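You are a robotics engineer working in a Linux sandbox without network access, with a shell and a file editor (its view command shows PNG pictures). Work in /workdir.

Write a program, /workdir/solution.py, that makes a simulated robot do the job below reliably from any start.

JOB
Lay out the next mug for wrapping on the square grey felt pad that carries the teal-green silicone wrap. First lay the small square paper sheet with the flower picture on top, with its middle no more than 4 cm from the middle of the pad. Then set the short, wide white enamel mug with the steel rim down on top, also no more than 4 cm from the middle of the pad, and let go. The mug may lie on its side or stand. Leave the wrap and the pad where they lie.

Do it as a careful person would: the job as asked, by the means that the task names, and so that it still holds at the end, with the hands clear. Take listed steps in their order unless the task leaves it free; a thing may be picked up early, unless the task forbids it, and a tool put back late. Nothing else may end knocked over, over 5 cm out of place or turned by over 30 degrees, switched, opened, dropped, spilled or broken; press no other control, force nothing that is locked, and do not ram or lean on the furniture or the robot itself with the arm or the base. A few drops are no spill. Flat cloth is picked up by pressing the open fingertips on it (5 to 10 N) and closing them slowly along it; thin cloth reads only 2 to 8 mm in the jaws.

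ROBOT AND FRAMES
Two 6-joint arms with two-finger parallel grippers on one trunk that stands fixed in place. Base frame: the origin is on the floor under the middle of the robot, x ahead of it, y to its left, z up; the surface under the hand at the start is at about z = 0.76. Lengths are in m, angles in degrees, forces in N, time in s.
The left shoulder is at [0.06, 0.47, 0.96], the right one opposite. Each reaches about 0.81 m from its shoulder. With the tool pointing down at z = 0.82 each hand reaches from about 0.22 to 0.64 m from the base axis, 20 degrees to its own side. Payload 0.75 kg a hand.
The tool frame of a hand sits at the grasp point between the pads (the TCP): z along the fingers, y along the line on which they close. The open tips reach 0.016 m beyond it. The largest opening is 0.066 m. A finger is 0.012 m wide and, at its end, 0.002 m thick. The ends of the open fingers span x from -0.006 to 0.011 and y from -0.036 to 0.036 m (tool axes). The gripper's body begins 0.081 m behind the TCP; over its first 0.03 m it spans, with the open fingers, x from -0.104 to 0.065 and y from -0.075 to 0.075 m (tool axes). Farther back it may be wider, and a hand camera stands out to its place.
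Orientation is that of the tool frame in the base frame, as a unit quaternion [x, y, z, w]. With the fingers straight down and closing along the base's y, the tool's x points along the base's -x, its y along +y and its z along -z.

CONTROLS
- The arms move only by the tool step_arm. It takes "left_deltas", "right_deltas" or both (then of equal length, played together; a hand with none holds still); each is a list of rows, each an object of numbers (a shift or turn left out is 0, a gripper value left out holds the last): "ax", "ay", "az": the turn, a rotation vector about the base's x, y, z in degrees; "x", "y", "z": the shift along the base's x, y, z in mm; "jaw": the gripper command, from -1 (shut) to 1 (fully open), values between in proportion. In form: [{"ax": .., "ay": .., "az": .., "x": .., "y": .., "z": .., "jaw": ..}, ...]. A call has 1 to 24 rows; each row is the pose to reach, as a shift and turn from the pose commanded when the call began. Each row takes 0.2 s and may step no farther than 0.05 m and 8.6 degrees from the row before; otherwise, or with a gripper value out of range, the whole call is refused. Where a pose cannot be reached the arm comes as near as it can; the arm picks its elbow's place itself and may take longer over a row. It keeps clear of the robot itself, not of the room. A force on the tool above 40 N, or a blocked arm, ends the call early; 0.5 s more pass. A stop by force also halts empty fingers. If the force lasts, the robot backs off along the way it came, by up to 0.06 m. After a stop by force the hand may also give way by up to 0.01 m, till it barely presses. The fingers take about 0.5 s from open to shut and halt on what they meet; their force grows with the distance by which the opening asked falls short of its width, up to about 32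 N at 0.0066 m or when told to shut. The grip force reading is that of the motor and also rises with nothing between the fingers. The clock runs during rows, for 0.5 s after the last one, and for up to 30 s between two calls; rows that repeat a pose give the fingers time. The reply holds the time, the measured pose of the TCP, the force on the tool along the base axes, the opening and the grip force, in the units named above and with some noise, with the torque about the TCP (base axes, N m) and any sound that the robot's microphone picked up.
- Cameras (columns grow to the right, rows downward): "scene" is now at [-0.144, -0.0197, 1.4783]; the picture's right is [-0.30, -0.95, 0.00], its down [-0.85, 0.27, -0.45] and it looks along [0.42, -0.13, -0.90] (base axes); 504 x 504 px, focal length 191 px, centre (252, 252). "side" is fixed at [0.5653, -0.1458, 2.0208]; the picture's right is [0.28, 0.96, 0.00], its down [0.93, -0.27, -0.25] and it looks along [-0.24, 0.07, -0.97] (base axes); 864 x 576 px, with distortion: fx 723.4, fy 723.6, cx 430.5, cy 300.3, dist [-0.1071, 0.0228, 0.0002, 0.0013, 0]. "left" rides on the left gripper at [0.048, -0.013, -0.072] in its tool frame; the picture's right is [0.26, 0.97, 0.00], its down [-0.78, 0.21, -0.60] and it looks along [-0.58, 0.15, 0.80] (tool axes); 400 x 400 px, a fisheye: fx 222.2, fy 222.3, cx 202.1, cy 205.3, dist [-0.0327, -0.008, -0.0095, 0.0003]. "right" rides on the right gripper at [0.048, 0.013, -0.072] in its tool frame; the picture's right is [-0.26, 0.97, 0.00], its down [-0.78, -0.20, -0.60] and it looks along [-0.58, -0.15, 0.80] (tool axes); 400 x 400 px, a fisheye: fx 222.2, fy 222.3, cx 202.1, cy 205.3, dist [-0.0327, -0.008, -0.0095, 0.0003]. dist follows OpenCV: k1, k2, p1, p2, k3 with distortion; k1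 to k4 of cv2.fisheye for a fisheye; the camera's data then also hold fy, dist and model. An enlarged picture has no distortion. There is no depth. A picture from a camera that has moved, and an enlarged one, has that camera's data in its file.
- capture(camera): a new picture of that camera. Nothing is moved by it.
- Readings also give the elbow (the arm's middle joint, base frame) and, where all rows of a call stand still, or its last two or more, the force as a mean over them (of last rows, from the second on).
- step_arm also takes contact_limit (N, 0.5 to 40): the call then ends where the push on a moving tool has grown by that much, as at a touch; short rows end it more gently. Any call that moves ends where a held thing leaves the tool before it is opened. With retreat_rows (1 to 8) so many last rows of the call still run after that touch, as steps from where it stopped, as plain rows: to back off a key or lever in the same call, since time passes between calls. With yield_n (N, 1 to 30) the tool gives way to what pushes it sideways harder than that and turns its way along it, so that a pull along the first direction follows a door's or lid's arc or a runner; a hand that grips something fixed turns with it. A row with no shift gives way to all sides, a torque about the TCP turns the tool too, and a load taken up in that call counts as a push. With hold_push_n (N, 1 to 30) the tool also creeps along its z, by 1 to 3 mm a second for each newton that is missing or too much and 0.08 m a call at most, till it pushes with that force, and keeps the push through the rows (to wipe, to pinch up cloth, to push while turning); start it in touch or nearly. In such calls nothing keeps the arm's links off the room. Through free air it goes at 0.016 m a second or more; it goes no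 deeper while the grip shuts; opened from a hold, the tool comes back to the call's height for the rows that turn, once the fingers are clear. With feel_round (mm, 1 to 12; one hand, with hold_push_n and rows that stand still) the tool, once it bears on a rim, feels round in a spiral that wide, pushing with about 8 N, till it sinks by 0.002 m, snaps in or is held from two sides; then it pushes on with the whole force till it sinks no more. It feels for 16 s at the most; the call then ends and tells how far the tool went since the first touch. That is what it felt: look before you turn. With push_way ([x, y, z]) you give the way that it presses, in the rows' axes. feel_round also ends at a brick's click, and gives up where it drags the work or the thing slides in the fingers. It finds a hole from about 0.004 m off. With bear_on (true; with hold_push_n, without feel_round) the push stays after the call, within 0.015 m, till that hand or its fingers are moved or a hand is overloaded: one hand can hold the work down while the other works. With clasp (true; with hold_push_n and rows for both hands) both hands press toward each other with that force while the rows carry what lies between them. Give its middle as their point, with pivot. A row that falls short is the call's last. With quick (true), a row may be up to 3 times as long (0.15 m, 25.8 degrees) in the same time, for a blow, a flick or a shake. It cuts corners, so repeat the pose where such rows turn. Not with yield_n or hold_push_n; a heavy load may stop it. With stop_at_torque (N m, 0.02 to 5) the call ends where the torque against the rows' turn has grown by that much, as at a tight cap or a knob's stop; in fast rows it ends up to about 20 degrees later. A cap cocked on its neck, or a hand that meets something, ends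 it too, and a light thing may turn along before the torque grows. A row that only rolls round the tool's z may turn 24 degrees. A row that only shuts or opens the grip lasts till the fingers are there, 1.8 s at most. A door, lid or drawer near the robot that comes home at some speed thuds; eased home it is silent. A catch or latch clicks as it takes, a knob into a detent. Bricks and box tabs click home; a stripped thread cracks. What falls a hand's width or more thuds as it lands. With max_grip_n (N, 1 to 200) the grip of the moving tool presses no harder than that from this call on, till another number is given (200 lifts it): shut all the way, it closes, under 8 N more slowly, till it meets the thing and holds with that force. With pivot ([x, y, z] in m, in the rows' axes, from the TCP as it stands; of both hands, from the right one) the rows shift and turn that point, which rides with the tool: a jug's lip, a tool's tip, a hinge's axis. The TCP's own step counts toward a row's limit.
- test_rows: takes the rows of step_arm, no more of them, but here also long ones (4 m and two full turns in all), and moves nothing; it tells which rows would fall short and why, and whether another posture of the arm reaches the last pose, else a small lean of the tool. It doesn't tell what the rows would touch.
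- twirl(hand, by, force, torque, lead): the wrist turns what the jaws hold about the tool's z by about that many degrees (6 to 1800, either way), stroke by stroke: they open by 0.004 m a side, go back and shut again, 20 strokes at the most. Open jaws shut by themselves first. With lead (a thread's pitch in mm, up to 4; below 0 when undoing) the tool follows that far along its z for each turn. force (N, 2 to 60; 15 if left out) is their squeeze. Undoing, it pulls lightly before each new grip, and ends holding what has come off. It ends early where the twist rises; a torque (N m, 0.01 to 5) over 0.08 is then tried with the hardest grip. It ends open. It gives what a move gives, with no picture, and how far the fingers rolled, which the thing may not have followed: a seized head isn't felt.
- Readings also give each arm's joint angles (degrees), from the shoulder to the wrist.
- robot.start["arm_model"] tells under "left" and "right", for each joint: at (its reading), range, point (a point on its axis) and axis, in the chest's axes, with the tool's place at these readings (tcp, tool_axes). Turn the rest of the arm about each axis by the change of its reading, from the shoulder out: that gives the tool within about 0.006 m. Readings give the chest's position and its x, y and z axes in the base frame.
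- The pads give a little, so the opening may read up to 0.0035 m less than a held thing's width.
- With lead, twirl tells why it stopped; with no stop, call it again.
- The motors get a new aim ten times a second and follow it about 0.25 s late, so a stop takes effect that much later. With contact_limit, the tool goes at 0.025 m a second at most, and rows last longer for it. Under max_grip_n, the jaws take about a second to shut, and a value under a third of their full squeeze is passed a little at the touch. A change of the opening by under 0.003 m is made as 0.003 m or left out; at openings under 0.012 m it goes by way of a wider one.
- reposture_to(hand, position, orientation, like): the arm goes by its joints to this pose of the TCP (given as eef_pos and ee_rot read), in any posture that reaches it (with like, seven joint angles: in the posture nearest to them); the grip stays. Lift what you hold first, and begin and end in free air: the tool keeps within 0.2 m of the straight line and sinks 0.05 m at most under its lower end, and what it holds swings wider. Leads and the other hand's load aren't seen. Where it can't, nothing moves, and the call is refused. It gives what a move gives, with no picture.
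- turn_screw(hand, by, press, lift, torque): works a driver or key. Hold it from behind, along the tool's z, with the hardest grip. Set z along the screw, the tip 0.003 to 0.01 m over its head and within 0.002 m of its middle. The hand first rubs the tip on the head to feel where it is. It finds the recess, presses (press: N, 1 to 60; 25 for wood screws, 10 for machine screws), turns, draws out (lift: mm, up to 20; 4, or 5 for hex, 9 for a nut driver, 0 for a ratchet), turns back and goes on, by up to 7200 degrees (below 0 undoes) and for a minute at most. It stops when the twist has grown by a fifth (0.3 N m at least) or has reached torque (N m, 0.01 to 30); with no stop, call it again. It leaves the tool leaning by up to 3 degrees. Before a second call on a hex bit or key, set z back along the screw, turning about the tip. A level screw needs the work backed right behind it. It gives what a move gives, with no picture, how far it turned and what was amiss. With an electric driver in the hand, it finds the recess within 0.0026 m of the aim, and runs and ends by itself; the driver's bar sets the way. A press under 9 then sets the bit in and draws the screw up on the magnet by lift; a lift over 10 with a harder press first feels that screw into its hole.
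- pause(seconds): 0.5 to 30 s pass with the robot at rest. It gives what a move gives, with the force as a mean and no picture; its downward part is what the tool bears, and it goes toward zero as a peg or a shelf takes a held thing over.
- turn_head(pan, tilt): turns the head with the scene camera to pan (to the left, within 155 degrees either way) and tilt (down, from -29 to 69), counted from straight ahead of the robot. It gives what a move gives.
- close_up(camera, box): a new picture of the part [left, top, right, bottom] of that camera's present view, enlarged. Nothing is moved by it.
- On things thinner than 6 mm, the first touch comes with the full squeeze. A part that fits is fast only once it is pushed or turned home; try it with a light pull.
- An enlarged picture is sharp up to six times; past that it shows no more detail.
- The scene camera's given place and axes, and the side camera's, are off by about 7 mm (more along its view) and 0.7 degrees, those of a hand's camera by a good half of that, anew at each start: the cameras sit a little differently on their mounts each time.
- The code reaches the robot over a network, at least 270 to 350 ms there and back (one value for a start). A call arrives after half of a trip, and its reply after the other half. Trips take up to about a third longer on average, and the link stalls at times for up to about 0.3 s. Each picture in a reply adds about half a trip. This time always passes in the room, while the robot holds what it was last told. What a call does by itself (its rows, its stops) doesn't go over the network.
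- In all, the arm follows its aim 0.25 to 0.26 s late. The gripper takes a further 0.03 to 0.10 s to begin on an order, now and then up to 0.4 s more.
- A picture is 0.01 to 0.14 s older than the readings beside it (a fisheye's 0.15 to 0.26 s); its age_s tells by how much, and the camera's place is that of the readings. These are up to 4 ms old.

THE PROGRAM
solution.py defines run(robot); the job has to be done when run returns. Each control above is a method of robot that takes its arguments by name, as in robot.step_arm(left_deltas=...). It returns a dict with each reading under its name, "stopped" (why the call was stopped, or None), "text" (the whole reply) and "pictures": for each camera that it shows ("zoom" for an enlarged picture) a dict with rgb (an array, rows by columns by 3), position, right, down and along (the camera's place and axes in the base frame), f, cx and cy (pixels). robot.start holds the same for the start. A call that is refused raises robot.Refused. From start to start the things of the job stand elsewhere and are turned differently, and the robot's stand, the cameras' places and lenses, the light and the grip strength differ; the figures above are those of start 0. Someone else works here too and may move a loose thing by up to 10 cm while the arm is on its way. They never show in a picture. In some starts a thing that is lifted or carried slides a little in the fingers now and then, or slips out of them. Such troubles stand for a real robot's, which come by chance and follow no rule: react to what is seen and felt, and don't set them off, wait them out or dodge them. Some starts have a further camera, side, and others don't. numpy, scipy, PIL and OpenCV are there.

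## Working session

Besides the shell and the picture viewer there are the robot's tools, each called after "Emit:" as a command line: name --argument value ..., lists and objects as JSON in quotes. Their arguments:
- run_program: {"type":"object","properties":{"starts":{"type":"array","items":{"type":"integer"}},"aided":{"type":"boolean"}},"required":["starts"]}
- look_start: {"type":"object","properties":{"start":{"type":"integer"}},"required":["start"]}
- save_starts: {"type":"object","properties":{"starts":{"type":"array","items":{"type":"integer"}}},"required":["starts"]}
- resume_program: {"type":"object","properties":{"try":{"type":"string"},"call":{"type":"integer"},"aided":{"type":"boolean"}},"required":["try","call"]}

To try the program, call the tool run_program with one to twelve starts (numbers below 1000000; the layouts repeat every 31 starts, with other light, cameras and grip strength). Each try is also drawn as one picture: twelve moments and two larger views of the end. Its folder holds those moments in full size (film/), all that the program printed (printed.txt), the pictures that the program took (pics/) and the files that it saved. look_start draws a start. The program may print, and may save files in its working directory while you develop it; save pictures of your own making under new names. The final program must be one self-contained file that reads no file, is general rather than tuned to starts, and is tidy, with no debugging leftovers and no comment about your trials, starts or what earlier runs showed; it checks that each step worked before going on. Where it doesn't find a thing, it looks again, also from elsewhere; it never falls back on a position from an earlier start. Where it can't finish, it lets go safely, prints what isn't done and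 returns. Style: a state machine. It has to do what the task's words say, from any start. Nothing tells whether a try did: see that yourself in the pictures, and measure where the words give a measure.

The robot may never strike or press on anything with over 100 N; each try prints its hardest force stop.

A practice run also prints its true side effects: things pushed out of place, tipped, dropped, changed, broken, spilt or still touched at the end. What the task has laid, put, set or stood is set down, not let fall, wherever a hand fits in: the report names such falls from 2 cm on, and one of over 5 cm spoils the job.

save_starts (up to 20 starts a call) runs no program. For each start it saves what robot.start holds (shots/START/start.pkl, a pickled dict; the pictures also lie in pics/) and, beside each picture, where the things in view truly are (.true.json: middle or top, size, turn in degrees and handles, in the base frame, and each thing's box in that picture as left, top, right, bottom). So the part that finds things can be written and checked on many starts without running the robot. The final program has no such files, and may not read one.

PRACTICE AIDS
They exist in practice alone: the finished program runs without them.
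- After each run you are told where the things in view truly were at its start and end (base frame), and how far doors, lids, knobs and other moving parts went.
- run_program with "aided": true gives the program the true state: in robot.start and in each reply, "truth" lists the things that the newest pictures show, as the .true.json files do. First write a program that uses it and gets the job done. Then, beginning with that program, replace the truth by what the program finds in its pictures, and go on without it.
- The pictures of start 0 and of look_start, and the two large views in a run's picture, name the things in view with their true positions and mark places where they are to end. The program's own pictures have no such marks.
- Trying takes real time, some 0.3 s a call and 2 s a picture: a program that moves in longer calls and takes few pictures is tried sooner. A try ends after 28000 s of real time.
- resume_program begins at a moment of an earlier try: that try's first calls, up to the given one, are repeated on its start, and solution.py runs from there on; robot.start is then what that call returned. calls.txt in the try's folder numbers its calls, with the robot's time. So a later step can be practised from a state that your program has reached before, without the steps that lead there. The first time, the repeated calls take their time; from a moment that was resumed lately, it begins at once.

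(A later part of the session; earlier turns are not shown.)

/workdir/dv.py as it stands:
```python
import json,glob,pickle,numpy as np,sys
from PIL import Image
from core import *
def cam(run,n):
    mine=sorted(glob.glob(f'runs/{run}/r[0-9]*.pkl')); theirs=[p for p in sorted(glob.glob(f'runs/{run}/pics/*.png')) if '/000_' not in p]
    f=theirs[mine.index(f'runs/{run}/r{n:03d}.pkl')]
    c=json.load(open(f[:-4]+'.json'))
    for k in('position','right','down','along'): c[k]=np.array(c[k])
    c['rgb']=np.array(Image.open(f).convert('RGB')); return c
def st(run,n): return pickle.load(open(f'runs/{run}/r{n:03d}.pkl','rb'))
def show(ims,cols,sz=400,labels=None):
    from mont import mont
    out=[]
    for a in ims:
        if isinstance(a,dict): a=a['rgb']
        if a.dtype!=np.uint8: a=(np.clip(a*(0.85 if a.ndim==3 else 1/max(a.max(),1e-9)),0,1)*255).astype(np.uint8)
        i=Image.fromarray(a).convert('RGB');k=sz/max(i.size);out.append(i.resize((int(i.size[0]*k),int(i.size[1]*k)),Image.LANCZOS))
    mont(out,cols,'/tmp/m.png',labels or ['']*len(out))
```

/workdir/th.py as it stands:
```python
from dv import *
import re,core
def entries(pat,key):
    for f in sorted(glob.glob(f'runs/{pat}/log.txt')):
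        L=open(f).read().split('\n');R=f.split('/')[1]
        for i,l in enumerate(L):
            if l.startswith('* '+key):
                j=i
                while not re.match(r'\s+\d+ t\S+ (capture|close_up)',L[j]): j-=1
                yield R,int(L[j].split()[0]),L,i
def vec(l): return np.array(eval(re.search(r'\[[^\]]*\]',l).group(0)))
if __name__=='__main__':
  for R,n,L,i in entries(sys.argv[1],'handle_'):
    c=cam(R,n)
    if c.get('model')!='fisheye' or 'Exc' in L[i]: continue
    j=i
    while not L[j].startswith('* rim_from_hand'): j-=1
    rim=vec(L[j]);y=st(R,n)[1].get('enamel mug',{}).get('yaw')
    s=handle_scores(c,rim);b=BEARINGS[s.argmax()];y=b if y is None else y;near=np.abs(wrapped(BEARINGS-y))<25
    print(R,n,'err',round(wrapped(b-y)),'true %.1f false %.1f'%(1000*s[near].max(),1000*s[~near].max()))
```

```bash
cd /workdir; for s in 10 12; do echo == $s; grep -E '^!!|hold_push|sight_sheet|close_up scene|\* find ->' runs/012_start$s/log.txt | sed 's/ M \[[^P]*P/ P/; s/the held thing.*/LEFT/; s/ err \[[^]]*\]//; s/None [0-9.]*s //' | awk '/close_up/{k=$5$6$7$8$9$10$11$12$14$15; if(k==p) next; p=k} /sight_sheet/{l=$0; next} /hold_push.*jaw|jaw.*hold_push/{print l} /n8 /{next} /find ->/{next} {print}' | cut -c1-170 | head -44; done
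```

```text
== 10
  5 t7.3 close_up scene S [0.45, 0.21, 0.761] [1, 0, 1, 1] 1.0 P [0.403, -0.042, 0.766]
* sight_sheet -> tip [0.3936, 0.2559, 0.7636] [0.3, 0.6, 2.0] corner 0.0241 lat 0.0009 roll 1.8
  20 t27.9 left n7 {'jaw': -1.0} {'hold_push_n': 5} -> [0.4095, 0.2526, 0.7774] F [-1.8, 1.1, 0.6] op 0.0037 0.0 stopped in row 6 (left hand): LEFT
!! pinch_sheet stopped in row 6 (left hand): LEFT
  24 t34.1 close_up scene S [0.476, 0.206, 0.761] [1, 1, 2, 2] 1.0 P [0.403, -0.042, 0.766]
* sight_sheet -> tip [0.4171, 0.2403, 0.7627] [1.1, -0.2, 1.3] corner 0.0315 lat 0.0011 roll 1.3
  37 t56.9 left n7 {'jaw': -1.0} {'hold_push_n': 5} -> [0.4304, 0.2384, 0.7771] F [-5.3, 3.4, 10.7] op 0.0019 8.9  
  40 t61.1 close_up scene S [0.468, 0.216, 0.898] [133, 137, 158, 138] 0.98 P [0.403, -0.042, 0.766]
  46 t71.5 close_up scene S [0.46, 0.027, 0.779] [27, 21, 22, 19] 1.0 P [0.403, -0.042, 0.766]
* sight_sheet -> tip [0.4032, -0.0173, 0.786] [-4.9, 6.8, 1.6] corner 0.0191 lat -0.0079 roll -3.5
  61 t96.3 left n7 {'jaw': -1.0} {'hold_push_n': 5} -> [0.4175, -0.0327, 0.7921] F [9.4, -18.5, 10.1] op 0.0004 2.7  
!! lift_sheet stopped in row 4 (left hand): LEFT
  66 t104.8 close_up scene S [0.459, 0.029, 0.78] [32, 23, 18, 20] 0.99 P [0.406, -0.039, 0.766]
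* sight_sheet -> tip [0.4025, -0.0139, 0.7871] [-3.3, 8.9, 1.0] corner 0.0228 lat -0.0104 roll -0.3
  79 t124.5 left n7 {'jaw': -1.0} {'hold_push_n': 5} -> [0.4173, -0.0281, 0.7923] F [-2.2, 0.0, 11.0] op 0.0 22.4  
  82 t127.3 close_up scene S [0.47, 0.036, 0.78] [33, 23, 18, 20] 0.99 P [0.409, -0.037, 0.766]
!! lift_sheet the sheet has stayed down
* sight_sheet -> tip [0.4141, -0.0053, 0.7882] [-3.7, 9.3, 0.4] corner 0.0250 lat -0.0053 roll 0.5
  99 t153.0 left n7 {'jaw': -1.0} {'hold_push_n': 5} -> [0.4255, -0.0199, 0.792] F [13.2, -24.7, 11.6] op 0.0 23.1  
  102 t155.7 close_up scene S [0.477, 0.045, 0.78] [32, 22, 18, 20] 0.98 P [0.412, -0.03, 0.766]
!! lift_sheet the sheet has stayed down
* sight_sheet -> tip [0.4251, 0.0045, 0.7863] [-2.7, 8.5, 1.0] corner 0.0279 lat 0.0017 roll 1.4
  119 t182.7 left n7 {'jaw': -1.0} {'hold_push_n': 5} -> [0.4357, -0.01, 0.792] F [-21.5, 25.9, 7.2] op 0.0 19.6  
  122 t185.8 close_up scene S [0.488, 0.058, 0.78] [33, 21, 17, 21] 0.98 P [0.416, -0.02, 0.766]
!! lift_sheet the sheet has stayed down
!! pinch_sheet the sheet has moved
  139 t211.4 close_up scene S [0.483, 0.06, 0.78] [34, 18, 16, 22] 1.0 P [0.416, -0.02, 0.766]
!! pinch_sheet the sheet has moved
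  155 t234.3 close_up scene S [0.511, 0.052, 0.782] [28, 20, 26, 26] 1.0 P [0.416, -0.02, 0.766]
== 12
  5 t7.3 close_up scene S [0.45, 0.26, 0.761] [1, 0, 1, 1] 1.0 P [0.399, 0.026, 0.766]
* sight_sheet -> tip [0.3967, 0.315, 0.7631] [0.1, 2.3, 0.3] corner 0.0238 lat -0.0005 roll 1.7
  20 t30.8 left n7 {'jaw': -1.0} {'hold_push_n': 5} -> [0.409, 0.3024, 0.7769] F [1.9, -0.8, 3.0] op 0.0039 0.3 stopped in row 6 (left hand): LEFT
!! pinch_sheet stopped in row 6 (left hand): LEFT
  24 t37.0 close_up scene S [0.494, 0.231, 0.762] [3, 0, 4, 5] 1.0 P [0.399, 0.026, 0.766]
* sight_sheet -> tip [0.4434, 0.2789, 0.7633] [3.3, 0.7, -0.3] corner 0.0335 lat -0.0016 roll 0.9
  37 t58.3 left n7 {'jaw': -1.0} {'hold_push_n': 5} -> [0.4541, 0.2663, 0.7767] F [-6.7, 3.0, 9.6] op 0.0014 33.2  
  40 t62.7 close_up scene S [0.49, 0.248, 0.907] [164, 162, 146, 143] 0.96 P [0.399, 0.026, 0.766]
  46 t73.5 close_up scene S [0.457, 0.102, 0.777] [25, 17, 20, 24] 0.98 P [0.399, 0.026, 0.766]
* sight_sheet -> tip [0.4296, 0.0524, 0.7829] [-2.4, 5.8, 0.8] corner 0.0203 lat 0.0111 roll -1.5
  61 t96.9 left n7 {'jaw': -1.0} {'hold_push_n': 5} -> [0.4437, 0.0289, 0.7916] F [-14.8, 16.2, 8.0] op 0.0 25.0  
!! lift_sheet stopped in row 5 (left hand): LEFT
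  65 t106.2 close_up scene S [0.445, 0.103, 0.777] [18, 14, 34, 28] 0.94 P [0.402, 0.025, 0.766]
* sight_sheet -> tip [0.3825, 0.1363, 0.784] [4.9, 8.9, 1.9] corner 0.0339 lat 0.0011 roll -5.2
  78 t128.6 left n7 {'jaw': -1.0} {'hold_push_n': 5} -> [0.3926, 0.128, 0.7884] F [4.3, -4.8, 13.4] op 0.0014 32.5  
  81 t132.7 close_up scene S [0.431, 0.121, 0.901] [166, 163, 141, 134] 0.88 P [0.405, 0.023, 0.766]
  82 t132.7 close_up scene S [0.431, 0.121, 0.901] [166, 164, 141, 134] 0.87 P [0.405, 0.023, 0.766]
  92 t153.0 close_up scene S [0.331, 0.095, 0.781] [19, 16, 38, 35] 0.92 P [0.393, 0.038, 0.766]
!! pinch_sheet the sheet has moved
  107 t175.4 close_up scene S [0.322, 0.109, 0.781] [18, 16, 38, 34] 0.92 P [0.387, 0.045, 0.766]
* sight_sheet -> tip [0.3617, 0.0689, 0.79] [-2.2, -5.9, -0.0] corner 0.0154 lat 0.0013 roll -0.6
  120 t197.3 left n7 {'jaw': -1.0} {'hold_push_n': 5} -> [0.3657, 0.0569, 0.7881] F [-6.1, 11.1, 7.9] op 0.0 25.2  
  123 t201.3 close_up scene S [0.311, 0.126, 0.781] [18, 16, 38, 34] 0.92 P [0.375, 0.055, 0.766]
!! lift_sheet the sheet has stayed down
* sight_sheet -> tip [0.3449, 0.0857, 0.789] [-2.2, -5.7, -0.1] corner 0.0210 lat -0.0004 roll -0.0
  140 t229.6 left n7 {'jaw': -1.0} {'hold_push_n': 5} -> [0.3517, 0.075, 0.7881] F [5.1, -6.0, 11.5] op 0.0 25.8  
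  143 t233.7 close_up scene S [0.311, 0.156, 0.781] [18, 17, 39, 34] 0.93 P [0.364, 0.07, 0.766]
!! lift_sheet the sheet has stayed down
* sight_sheet -> tip [0.3367, 0.111, 0.7907] [-4.0, -6.1, -0.0] corner 0.0232 lat 0.0047 roll -0.3
  160 t261.6 left n7 {'jaw': -1.0} {'hold_push_n': 5} -> [0.3416, 0.0971, 0.7883] F [-1.1, 2.3, 8.5] op 0.0 25.4  
  163 t265.7 close_up scene S [0.301, 0.177, 0.781] [16, 18, 42, 33] 0.92 P [0.358, 0.077, 0.766]
!! lift_sheet the sheet has stayed down
```

```bash
cd /workdir; python - <<'E'
from th import *
ims=[];lab=[]
for R in('012_start10','012_start12'):
    k=0
    for R,n,L,i in entries(R,'survey'):
        ims.append(cam(R,n));lab.append(f'{R[4:]} {n}');k+=1
        if k==6:break
show(ims,6,260,lab)
E
```

```text
(no output)
```

View /tmp/m.png

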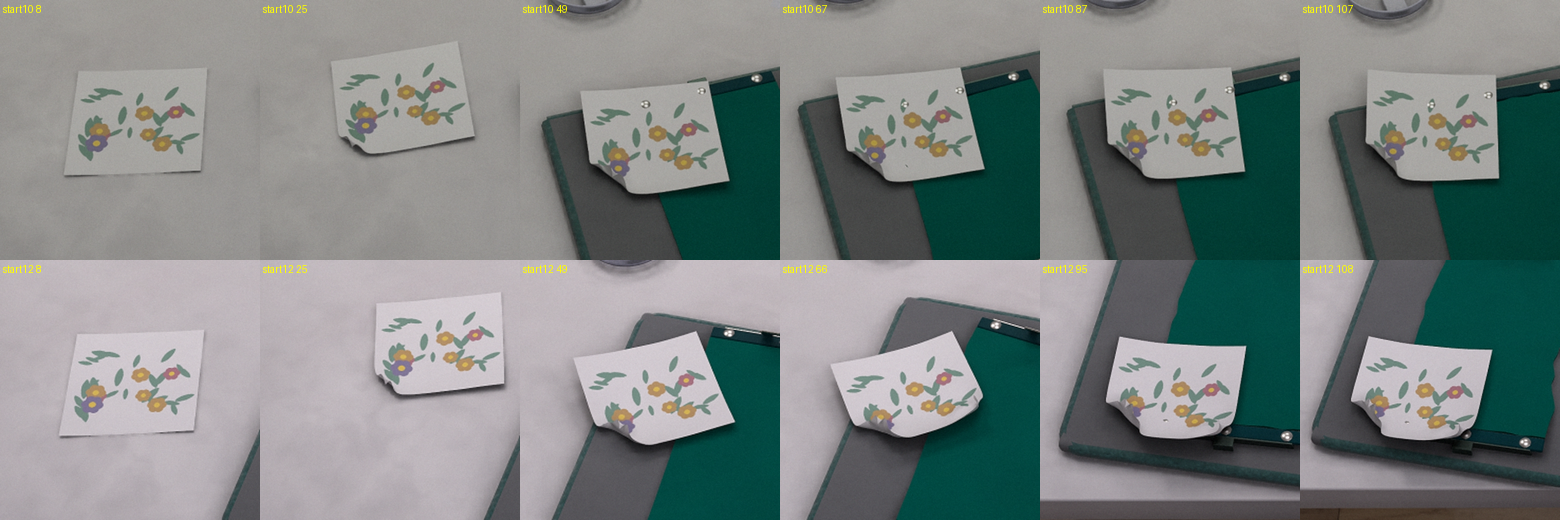

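```bash
cd /workdir && cat build.sh && wc -l src/*.py && cat src/a_vision.py
```

```text
#!/bin/bash
cd /workdir
cat src/a_vision.py src/b_robot.py > core.py
if [ "$1" = final ]; then cp core.py solution.py; else cat core.py dev_tail.py > solution.py; fi
python -m pyflakes core.py 2>/dev/null; python -c "import ast;ast.parse(open('solution.py').read())"
  462 src/a_vision.py
  504 src/b_robot.py
  966 total
"""Lay the flower sheet, then the enamel mug, on the middle of the felt pad.

The head camera finds the pad, the sheet and the mug; a hand's own camera guides it over the last
centimetres. The sheet is pinched up by one corner, the mug is taken by its rim. Every step is
checked in a new picture, and whatever went wrong is taken up again from a fresh survey.
"""
from collections import namedtuple

import cv2
import numpy as np
from scipy.ndimage import map_coordinates
from scipy.optimize import least_squares
from scipy.spatial.transform import Rotation as Rot

# The things of the job (m).
TABLE_Z = 0.76
PAD_SIDE, PAD_Z, WRAP_Z = 0.25, 0.772, 0.776
WRAP_LENGTH, WRAP_WIDTH = 0.205, 0.12
SHEET_SIDE = 0.10
SHEET_REACH = SHEET_SIDE / np.sqrt(2)
RIM_RADIUS, MUG_HEIGHT, HANDLE_LENGTH = 0.042, 0.077, 0.029

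# The robot (m).
BEARINGS = np.arange(0, 360, 2.0)
UP = np.array([0.0, 0.0, 1.0])
FINGER_CORNER = np.array([0.009, 0.033, 0.015])
FINGER_END = np.array([0.0045, 0.0, 0.015])
FULL_OPENING, EMPTY_OPENING = 0.066, 0.0006
PARK = (0.32, 0.52, 1.0)
TRAVEL_Z = 0.94
HEAD_ANGLES = ((0, 55), (30, 48), (-30, 48))
WORK_DEPTH = 0.66

# How the job is done.
PINCH_DEPTH, PINCH_FORCE = 0.022, 5
SHEET_CARRY_Z, SHEET_LEAN = 0.895, 20
GRIP_DEPTH, MUG_CARRY_Z = 0.026, 0.801
ALLOWED, GOOD_ENOUGH = 0.04, 0.032
MAX_SURVEYS = 9

SHEET_UNDONE = "the sheet is not seen within 4 cm of the pad's middle"
MUG_UNDONE = "the mug is not seen standing within 4 cm of the pad's middle"

Pad = namedtuple("Pad", "mid yaw")
Sheet = namedtuple("Sheet", "mid yaw")


# ---------------------------------------------------------------------------------- geometry

def turn2(degrees):
    c, s = np.cos(np.radians(degrees)), np.sin(np.radians(degrees))
    return np.array([[c, -s], [s, c]])


def heading(degrees):
    """The level unit vector(s) at this angle."""
    a = np.radians(degrees)
    return np.stack([np.cos(a), np.sin(a), np.zeros_like(a)], -1)


def bearing(vector):
    return float(np.degrees(np.arctan2(vector[1], vector[0])))


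def wrapped(degrees):
    return (degrees + 180) % 360 - 180


def apart(a, b):
    """Distance seen from above."""
    return float(np.hypot(a[0] - b[0], a[1] - b[1]))


def at_height(xy, z):
    xy = np.asarray(xy, float)[..., :2]
    return np.concatenate([xy, np.full(xy.shape[:-1] + (1,), z)], -1)


def square_grid(half, res):
    n = int(round(half / res))
    a = np.arange(-n, n + 1) * res
    return np.stack(np.meshgrid(a, a, indexing="ij"), -1)


# ---------------------------------------------------------------------------------- pictures

def project(cam, points):
    """Pixel (column, row) of base-frame points in a plain or a fisheye picture."""
    d = np.asarray(points, float) - cam["position"]
    x, y, z = d @ cam["right"], d @ cam["down"], d @ cam["along"]
    if cam.get("model") == "fisheye":
        r = np.hypot(x, y)
        angle = np.arctan2(r, z)
        bent = angle * (1 + sum(k * angle ** (2 * i + 2) for i, k in enumerate(cam["dist"])))
        scale = bent / np.maximum(r, 1e-9)
    else:
        scale = 1 / np.maximum(z, 1e-3)
    return np.stack([cam["cx"] + cam["f"] * x * scale,
                     cam["cy"] + cam.get("fy", cam["f"]) * y * scale], -1)


def sample(image, pixels):
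    pixels = pixels.astype(np.float32)
    return cv2.remap(image.astype(np.float32), pixels[..., 0], pixels[..., 1], cv2.INTER_LINEAR)


def blur(image, sigma):
    return cv2.GaussianBlur(image.astype(np.float32), (0, 0), sigma)


def grown(mask, size):
    return cv2.dilate(mask.astype(np.uint8), np.ones((size, size), np.uint8)) > 0


def correlate(image, kernel):
    return cv2.filter2D(image.astype(np.float32), -1, kernel.astype(np.float32),
                        borderType=cv2.BORDER_CONSTANT)


def peak(score):
    return np.unravel_index(np.argmax(score), score.shape)


def white_of(image):
    """The colour of the white table or paper in this picture."""
    value = image.mean(-1)
    low, high = np.percentile(value, [75, 95])
    return np.maximum(np.median(image[(value >= low) & (value <= high)], 0), 1.0)


def top_view(cam, mid, half, res):
    """The level plane through mid as seen from above, white at 1, and each pixel's place."""
    places = at_height(square_grid(half, res) + mid[:2], mid[2])
    image = sample(cam["rgb"], project(cam, places))
    return image / white_of(image), places


def is_teal(image):
    r, g, b = np.moveaxis(image, -1, 0)
    return (r < 0.5 * g) & (g > 0.85 * b) & (g > 0.18)


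def lightness(image):
    """1 on the white table or paper, 0 on the pad, the wrap and the robot."""
    return np.clip((image.min(-1) - 0.55) / 0.15, 0, 1)


def tint(image):
    """Red against green and yellow against blue, whatever the brightness."""
    r, g, b = np.moveaxis(image, -1, 0)
    total = r + g + b + 0.15
    return np.stack([(r - g) / total, ((r + g) / 2 - b) / total], -1).astype(np.float32)


def could_be_paper(image):
    return ~grown((image.mean(-1) < 0.33) | is_teal(image), 5)


def outline_kernel(grid, side, yaw, band):
    """Responds with 1 to a light square on a dark ground."""
    depth = side / 2 - np.abs(grid @ turn2(yaw)).max(-1)
    inner, outer = (depth > 0) & (depth < band), (depth <= 0) & (depth > -band)
    return inner / inner.sum() - outer / outer.sum()


# ----------------------------------------------------------------------------------- the pad

def find_pad(cam, around, half, res):
    """The dark square with the teal wrap across its middle; either may be partly hidden."""
    image, places = top_view(cam, at_height(around, (TABLE_Z + PAD_Z) / 2), half, res)
    light = lightness(image)
    teal = is_teal(top_view(cam, at_height(around, WRAP_Z), half, res)[0])
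    grid = square_grid(0.75 * PAD_SIDE + 0.01, res)

    def best_at(yaw):
        local = np.abs(grid @ turn2(yaw))
        wrap = (local < [WRAP_LENGTH / 2, WRAP_WIDTH / 2]).all(-1)
        felt = (local < [WRAP_LENGTH / 2, PAD_SIDE / 2 - 0.015]).all(-1) & ~wrap
        cover = correlate(teal, (1.0 * wrap - felt) / wrap.sum())
        edge = -correlate(light, outline_kernel(grid, PAD_SIDE + 0.004, yaw, 0.012))
        spot = peak(cover + edge)
        return cover[spot] + edge[spot], yaw, cover[spot], edge[spot], spot

    rough = max(map(best_at, np.arange(0, 180, 6)))[1]
    _, yaw, cover, edge, spot = max(map(best_at, rough + np.arange(-4.5, 5, 1.5)))
    if cover < 0.15 or edge < 0.25:
        return None
    return Pad(at_height(places[spot], WRAP_Z), yaw)


# --------------------------------------------------------------------------------- the sheet

def flower_spots(cam, around, half):
    """Places where petals and leaves lie together on white, the likeliest first."""
    res = 0.0015
    image, places = top_view(cam, at_height(around, TABLE_Z + 0.005), half, res)
    red, yellow = np.moveaxis(tint(blur(image, 0.8)), -1, 0)
    paper = could_be_paper(image)
    petal = paper & ((red > 0.04) | (yellow < -0.06))
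    leaf = paper & (red < -0.035)
    disc = np.linalg.norm(square_grid(0.05, res), axis=-1) < 0.05
    petals, leaves, white = (correlate(m, disc / disc.sum())
                             for m in (petal, leaf, (image.min(-1) > 0.65) & ~petal & ~leaf))
    score = np.minimum(petals, leaves) * (white > 0.4)
    spots = []
    while len(spots) < 3 and score.max() > 0.008:
        distance = np.linalg.norm(places - places[peak(score)], axis=-1)
        spots.append(places[(petal | leaf) & (distance < 0.055)].mean(0))
        score[distance < 0.11] = 0
    return spots


def rough_square(cam, around):
    """Middle and turn of the faint square outline round the print."""
    res = 0.0005
    image, _ = top_view(cam, around, 0.1, res)
    value = image.mean(-1)
    inked = np.linalg.norm(blur(tint(image), 1.5), axis=-1) > 0.025
    slope = np.stack(np.gradient(blur(np.log(value + 0.03), 1.2)), -1)
    slope[grown(inked | (value < 0.55), 9)] = 0
    n, k, search = len(value) // 2, int(SHEET_SIDE / 2 / res), int(0.025 / res)
    grid = square_grid(n, 1)

    def edge_pairs(across):
        lines = np.abs(cv2.blur(np.clip(across, -0.02, 0.02), (21, 1)))
        lines = np.sqrt(np.abs(cv2.dilate(cv2.blur(lines, (2 * k - 20, 1)), np.ones((5, 1)))))
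        return np.roll(lines, k, 0) + np.roll(lines, -k, 0)

    def best_at(yaw):
        turned = sample(slope @ turn2(yaw), (grid @ turn2(yaw).T + n)[..., ::-1])
        score = edge_pairs(turned[..., 0]) + edge_pairs(turned[..., 1].T).T
        score = score[n - search:n + search + 1, n - search:n + search + 1]
        return score.max(), yaw, peak(score)

    _, yaw, spot = max(map(best_at, np.arange(-45, 45, 1.5)))
    return around[:2] + turn2(yaw) @ (np.array(spot) - search) * res, yaw


def sheet_corners(cam, around):
    """The four corners, from a line fitted to each edge."""
    mid, yaw = rough_square(cam, around)
    grey = cam["rgb"].mean(-1)
    along, across = np.linspace(-0.045, 0.045, 91), np.linspace(-0.004, 0.004, 81)
    strip = np.stack(np.meshgrid(SHEET_SIDE / 2 + across, along, indexing="ij"), -1)
    offset, slant = np.meshgrid(np.arange(-30, 31), np.arange(-15, 16), indexing="ij")
    rows = np.clip(np.round(40 + offset[..., None] + slant[..., None] * along / 0.045), 0, 80)
    edges = []
    for quarter in range(4):
        turn = turn2(yaw + 90 * quarter)
        values = sample(grey, project(cam, at_height(strip @ turn.T + mid, around[2])))
        values = cv2.GaussianBlur(np.log(values + 5), (0, 0), sigmaX=2, sigmaY=4)
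        fall = np.clip(-np.gradient(values, axis=0), -0.003, 0.003)
        line = peak(fall[rows.astype(int), np.arange(len(along))].mean(-1))
        edges.append([mid + turn @ [SHEET_SIDE / 2 + (offset[line] + end * slant[line]) * 1e-4, end * 0.045]
                      for end in (-1, 1)])
    corners = []
    for (a, b), (c, d) in zip(edges, edges[1:] + edges[:1]):
        corners.append(a + np.linalg.solve(np.stack([b - a, c - d], 1), c - a)[0] * (b - a))
    return np.array(corners)


class Print:
    """The sheet's picture, learnt from a close view, by which it is found again in any camera."""

    HALF, RES = 0.048, 0.001

    def __init__(self, cam, corners, z):
        own = np.array([[1, 1], [-1, 1], [-1, -1], [1, -1]]) * SHEET_SIDE / 2
        warp = cv2.getPerspectiveTransform(np.float32(own * 1000), np.float32(corners * 1000))
        self.grid = square_grid(self.HALF, self.RES)
        places = at_height(cv2.perspectiveTransform(self.grid * 1000, warp) / 1000, z)
        image = sample(blur(cam["rgb"], 0.8), project(cam, places))
        self.tint = tint(image / white_of(image))

    def search(self, cam, around, half, yaws, scales=(1.0,)):
        """The best match within the plane through around: likeness, turn, scale and place."""
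        image, places = top_view(cam, around, half, self.RES)
        seen = blur(tint(image) * could_be_paper(image)[..., None], 1.5)
        grid = square_grid(0.044, self.RES)
        best = (-1.0, 0.0, 1.0, around)
        for scale in scales:
            for yaw in yaws:
                pixels = (grid @ turn2(yaw) / scale + self.HALF) / self.RES
                pattern = blur(sample(self.tint, pixels[..., ::-1]), 1.5)
                score = cv2.matchTemplate(seen, pattern, cv2.TM_CCOEFF_NORMED)
                if score.max() > best[0]:
                    best = (score.max(), yaw, scale, places[tuple(np.add(peak(score), len(grid) // 2))])
        return best

    def find(self, cam, around):
        """The sheet, where it lies flat and face up near this place."""
        _, yaw, _, mid = self.search(cam, around, 0.09, np.arange(0, 360, 8))
        likeness, yaw, _, mid = self.search(cam, mid, 0.07, yaw + np.arange(-6, 6.1, 1.0))
        return Sheet(mid, wrapped(yaw)) if likeness > 0.6 else None

    def correction(self, cam, sheet):
        """Shift and turn that bring a hand camera to its true place against the sheet, or None."""
        _, yaw, scale, seen_at = self.search(cam, sheet.mid, 0.12, sheet.yaw + np.arange(-15, 16, 3),
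                                             (0.88, 1.0, 1.13))
        back = Rot.from_euler("z", sheet.yaw - yaw, degrees=True)
        position = sheet.mid + back.apply(cam["position"] - seen_at) / scale
        pose = np.concatenate([position - cam["position"], back.as_rotvec()])
        places = at_height(self.grid @ turn2(sheet.yaw).T + sheet.mid[:2], sheet.mid[2])
        for sigma in (3, 1.5, 0.8):
            patch = sample(cam["rgb"], project(displaced(cam, pose), places))
            white = white_of(patch)
            clear = ~grown(~could_be_paper(patch / white), 3)
            if clear.mean() < 0.3:
                return None
            seen = tint(cam["rgb"] / white)
            wanted = blur(self.tint * clear[..., None], sigma)[clear]

            def misfit(trial):
                column, row = np.moveaxis(project(displaced(cam, trial), places), -1, 0)
                got = np.stack([map_coordinates(seen[..., k], [row, column], order=1) for k in (0, 1)], -1)
                got = np.c_[blur(got * clear[..., None], sigma)[clear], np.ones(clear.sum())]
                return (got @ np.linalg.lstsq(got, wanted, rcond=None)[0] - wanted).ravel()

            fit = least_squares(misfit, pose, x_scale=[0.001] * 3 + [0.01] * 3, max_nfev=15)
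            pose = fit.x
        explained = 1 - np.sum(fit.fun ** 2) / np.sum((wanted - wanted.mean(0)) ** 2)
        return pose if explained > 0.7 else None


def displaced(cam, pose):
    """The camera after a shift (pose[:3]) and a turn about its own place (pose[3:])."""
    turn = Rot.from_rotvec(pose[3:])
    axes = {name: turn.apply(cam[name]) for name in ("right", "down", "along")}
    return {**cam, **axes, "position": cam["position"] + pose[:3]}


def learn_sheet(cam, around):
    """The sheet and its print, if a square of the right size lies round this spot."""
    corners = sheet_corners(cam, around)
    sides = corners - np.roll(corners, -1, 0)
    if np.abs(np.linalg.norm(sides, axis=1) - SHEET_SIDE).max() > 0.005:
        return None, None
    yaw = bearing(sum(turn2(-90 * i) @ side for i, side in enumerate(sides)))
    return Sheet(at_height(corners.mean(0), around[2]), yaw), Print(cam, corners, around[2])


def sheet_under_mug(cam, pad, rim, last_seen):
    """The sheet on the pad, from the white that shows round the mug."""
    res = 0.002
    image, places = top_view(cam, pad.mid, 0.2, res)
    shown = np.abs((places - pad.mid)[..., :2] @ turn2(pad.yaw)).max(-1) < PAD_SIDE / 2 - 0.008
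    for level in rim - np.linspace(0, MUG_HEIGHT, 12)[:, None] * UP:
        scale = (cam["position"][2] - pad.mid[2]) / (cam["position"][2] - level[2])
        shadow = cam["position"] + (level - cam["position"]) * scale
        shown &= np.linalg.norm(places - shadow, axis=-1) > RIM_RADIUS * scale + 0.003
    bare = is_teal(image) | (image.max(-1) < 0.55)
    votes = (lightness(image) - bare) * shown
    grid = square_grid(SHEET_REACH + res, res)

    def best_at(yaw):
        square = np.abs(grid @ turn2(yaw)).max(-1) < SHEET_SIDE / 2
        score = correlate(votes, square / square.sum()) - 0.5 * np.linalg.norm(places - last_seen, axis=-1)
        return score.max(), yaw, peak(score)

    share, yaw, spot = max(map(best_at, np.arange(0, 90, 3.0)))
    return Sheet(places[spot], yaw) if share > 0.02 else None


# ----------------------------------------------------------------------------------- the mug

def thin_dark_lines(image, width):
    """How much darker each pixel is than both its sides; 0 on and beside the black robot."""
    value = blur(image.mean(-1), 0.6)
    around = cv2.morphologyEx(value, cv2.MORPH_CLOSE,
                              cv2.getStructuringElement(cv2.MORPH_ELLIPSE, (width, width)))
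    return np.clip(1 - value / np.maximum(around, 0.05), 0, 0.3) * ~grown(around < 0.3, 3)


def rim_spots(cam, around, half):
    """Middles of thin dark rings of the rim's size at the height of around, the best first."""
    res = 0.001
    image, places = top_view(cam, around, half, res)
    lines = thin_dark_lines(image, 7)
    off_ring = np.abs(np.linalg.norm(square_grid(RIM_RADIUS + 0.012, res), axis=-1) - RIM_RADIUS)
    ring, beside = off_ring < 0.002, (off_ring > 0.004) & (off_ring < 0.010)
    score = correlate(lines, ring / ring.sum() - beside / beside.sum())
    spots = []
    while len(spots) < 5 and score.max() > 0.015:
        spots.append(places[peak(score)])
        score[np.linalg.norm(places - spots[-1], axis=-1) < 0.05] = 0
    return spots


def fit_rim(cam, around):
    """The ring near around: middle, radius and the share of it that is seen.

    A mug that stands tilted shows an oval; its true radius is then the one across the line of sight.
    """
    res = 0.0005
    image, _ = top_view(cam, around, 0.07, res)
    lines = blur(thin_dark_lines(image, 13), 1.5)
    angles = np.arange(0, 360, 4.0)
    rays = heading(angles)[:, :2]
    across = bearing(around - cam["position"]) + 90
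    oval = np.c_[np.ones(len(angles)), heading(2 * (angles - across))[:, :2] - [1, 0]]
    mid, shape = np.zeros(2), np.array([RIM_RADIUS, 0, 0])
    for band in (0.009, 0.005, 0.003, 0.002):
        radii = oval @ shape + np.arange(-band, band, res / 2)[:, None]
        profile = sample(lines, ((mid + radii[..., None] * rays) / res + len(lines) // 2)[..., ::-1])
        seen = profile.max(0) > 0.08
        if seen.sum() < 15:
            return around, RIM_RADIUS, 0.0
        points = (mid + radii[profile.argmax(0), np.arange(len(rays)), None] * rays)[seen]

        def misfit(p):
            return np.r_[np.linalg.norm(points - p[:2], axis=1) - oval[seen] @ p[2:], 0.5 * p[3:]]

        fit = least_squares(misfit, [*mid, *shape], loss="cauchy", f_scale=0.0007, x_scale=0.001)
        mid, shape = fit.x[:2], fit.x[2:]
    return around + at_height(mid, 0), shape[0], np.sum(np.abs(fit.fun[:-2]) < 0.0012) / len(rays)


def rim_from_hand(cam, expected):
    """The rim's middle from a hand camera; the ring's apparent size gives its height."""
    best_share, best = 0.35, None
    for rise in (0, -0.012, 0.012):
        for spot in rim_spots(cam, expected + rise * UP, 0.11)[:1]:
            mid, radius, share = fit_rim(cam, spot)
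            if share > best_share:
                best_share, best = share, cam["position"] + (mid - cam["position"]) * RIM_RADIUS / radius
    return best


def handle_scores(cam, rim):
    """For each of BEARINGS, how plainly a bar of the enamel's cool white sticks out from the rim."""
    res = 0.0005
    image, _ = top_view(cam, rim - 0.012 * UP, 0.075, res)
    light = ~grown(image.min(-1) < 0.6, 5)
    cool = np.clip(-blur(tint(image), 1.5)[..., 0], -0.01, 0.02) * light
    radii = RIM_RADIUS + np.arange(0.007, 0.0181, 0.001)[:, None, None]

    def strip(offsets):
        spots = [radii * heading(BEARINGS) + offset * heading(BEARINGS + 90) for offset in offsets]
        return sample(cool, np.concatenate(spots)[..., 1::-1] / res + len(cool) // 2).mean(0)

    beside = np.linspace(0.008, 0.012, 5)
    return strip(np.linspace(-0.004, 0.004, 9)) - np.maximum(strip(beside), strip(-beside))


# --------------------------------------------------------------------------------- the hands

def fingers_offset(cam, tcp, rot):
    """Where the open fingers are seen against where the camera's data put them (tool axes)."""
    value = blur(cam["rgb"].max(-1), 0.6)
    corners = FINGER_CORNER * [[1, -1, 1], [1, 1, 1]]
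    found = []
    for corner in corners:
        expected = project(cam, tcp + rot.apply(corner))
        pixels = expected + square_grid(24, 0.25)
        patch = sample(value, pixels)
        dark, light = np.percentile(patch, [3, 60])
        finger = pixels[patch <= dark + 0.35 * (light - dark)]
        tipward = project(cam, tcp + rot.apply(corner + [0.001, -0.0007 * np.sign(corner[1]), 0])) - expected
        found.append(finger[np.argmax(finger @ tipward)])
    fit = least_squares(lambda d: (project(cam, tcp + rot.apply(corners + d)) - found).ravel(),
                        np.zeros(3), x_scale=0.001)
    return fit.x if np.abs(fit.fun).max() < 2 and np.linalg.norm(fit.x) < 0.02 else None
```

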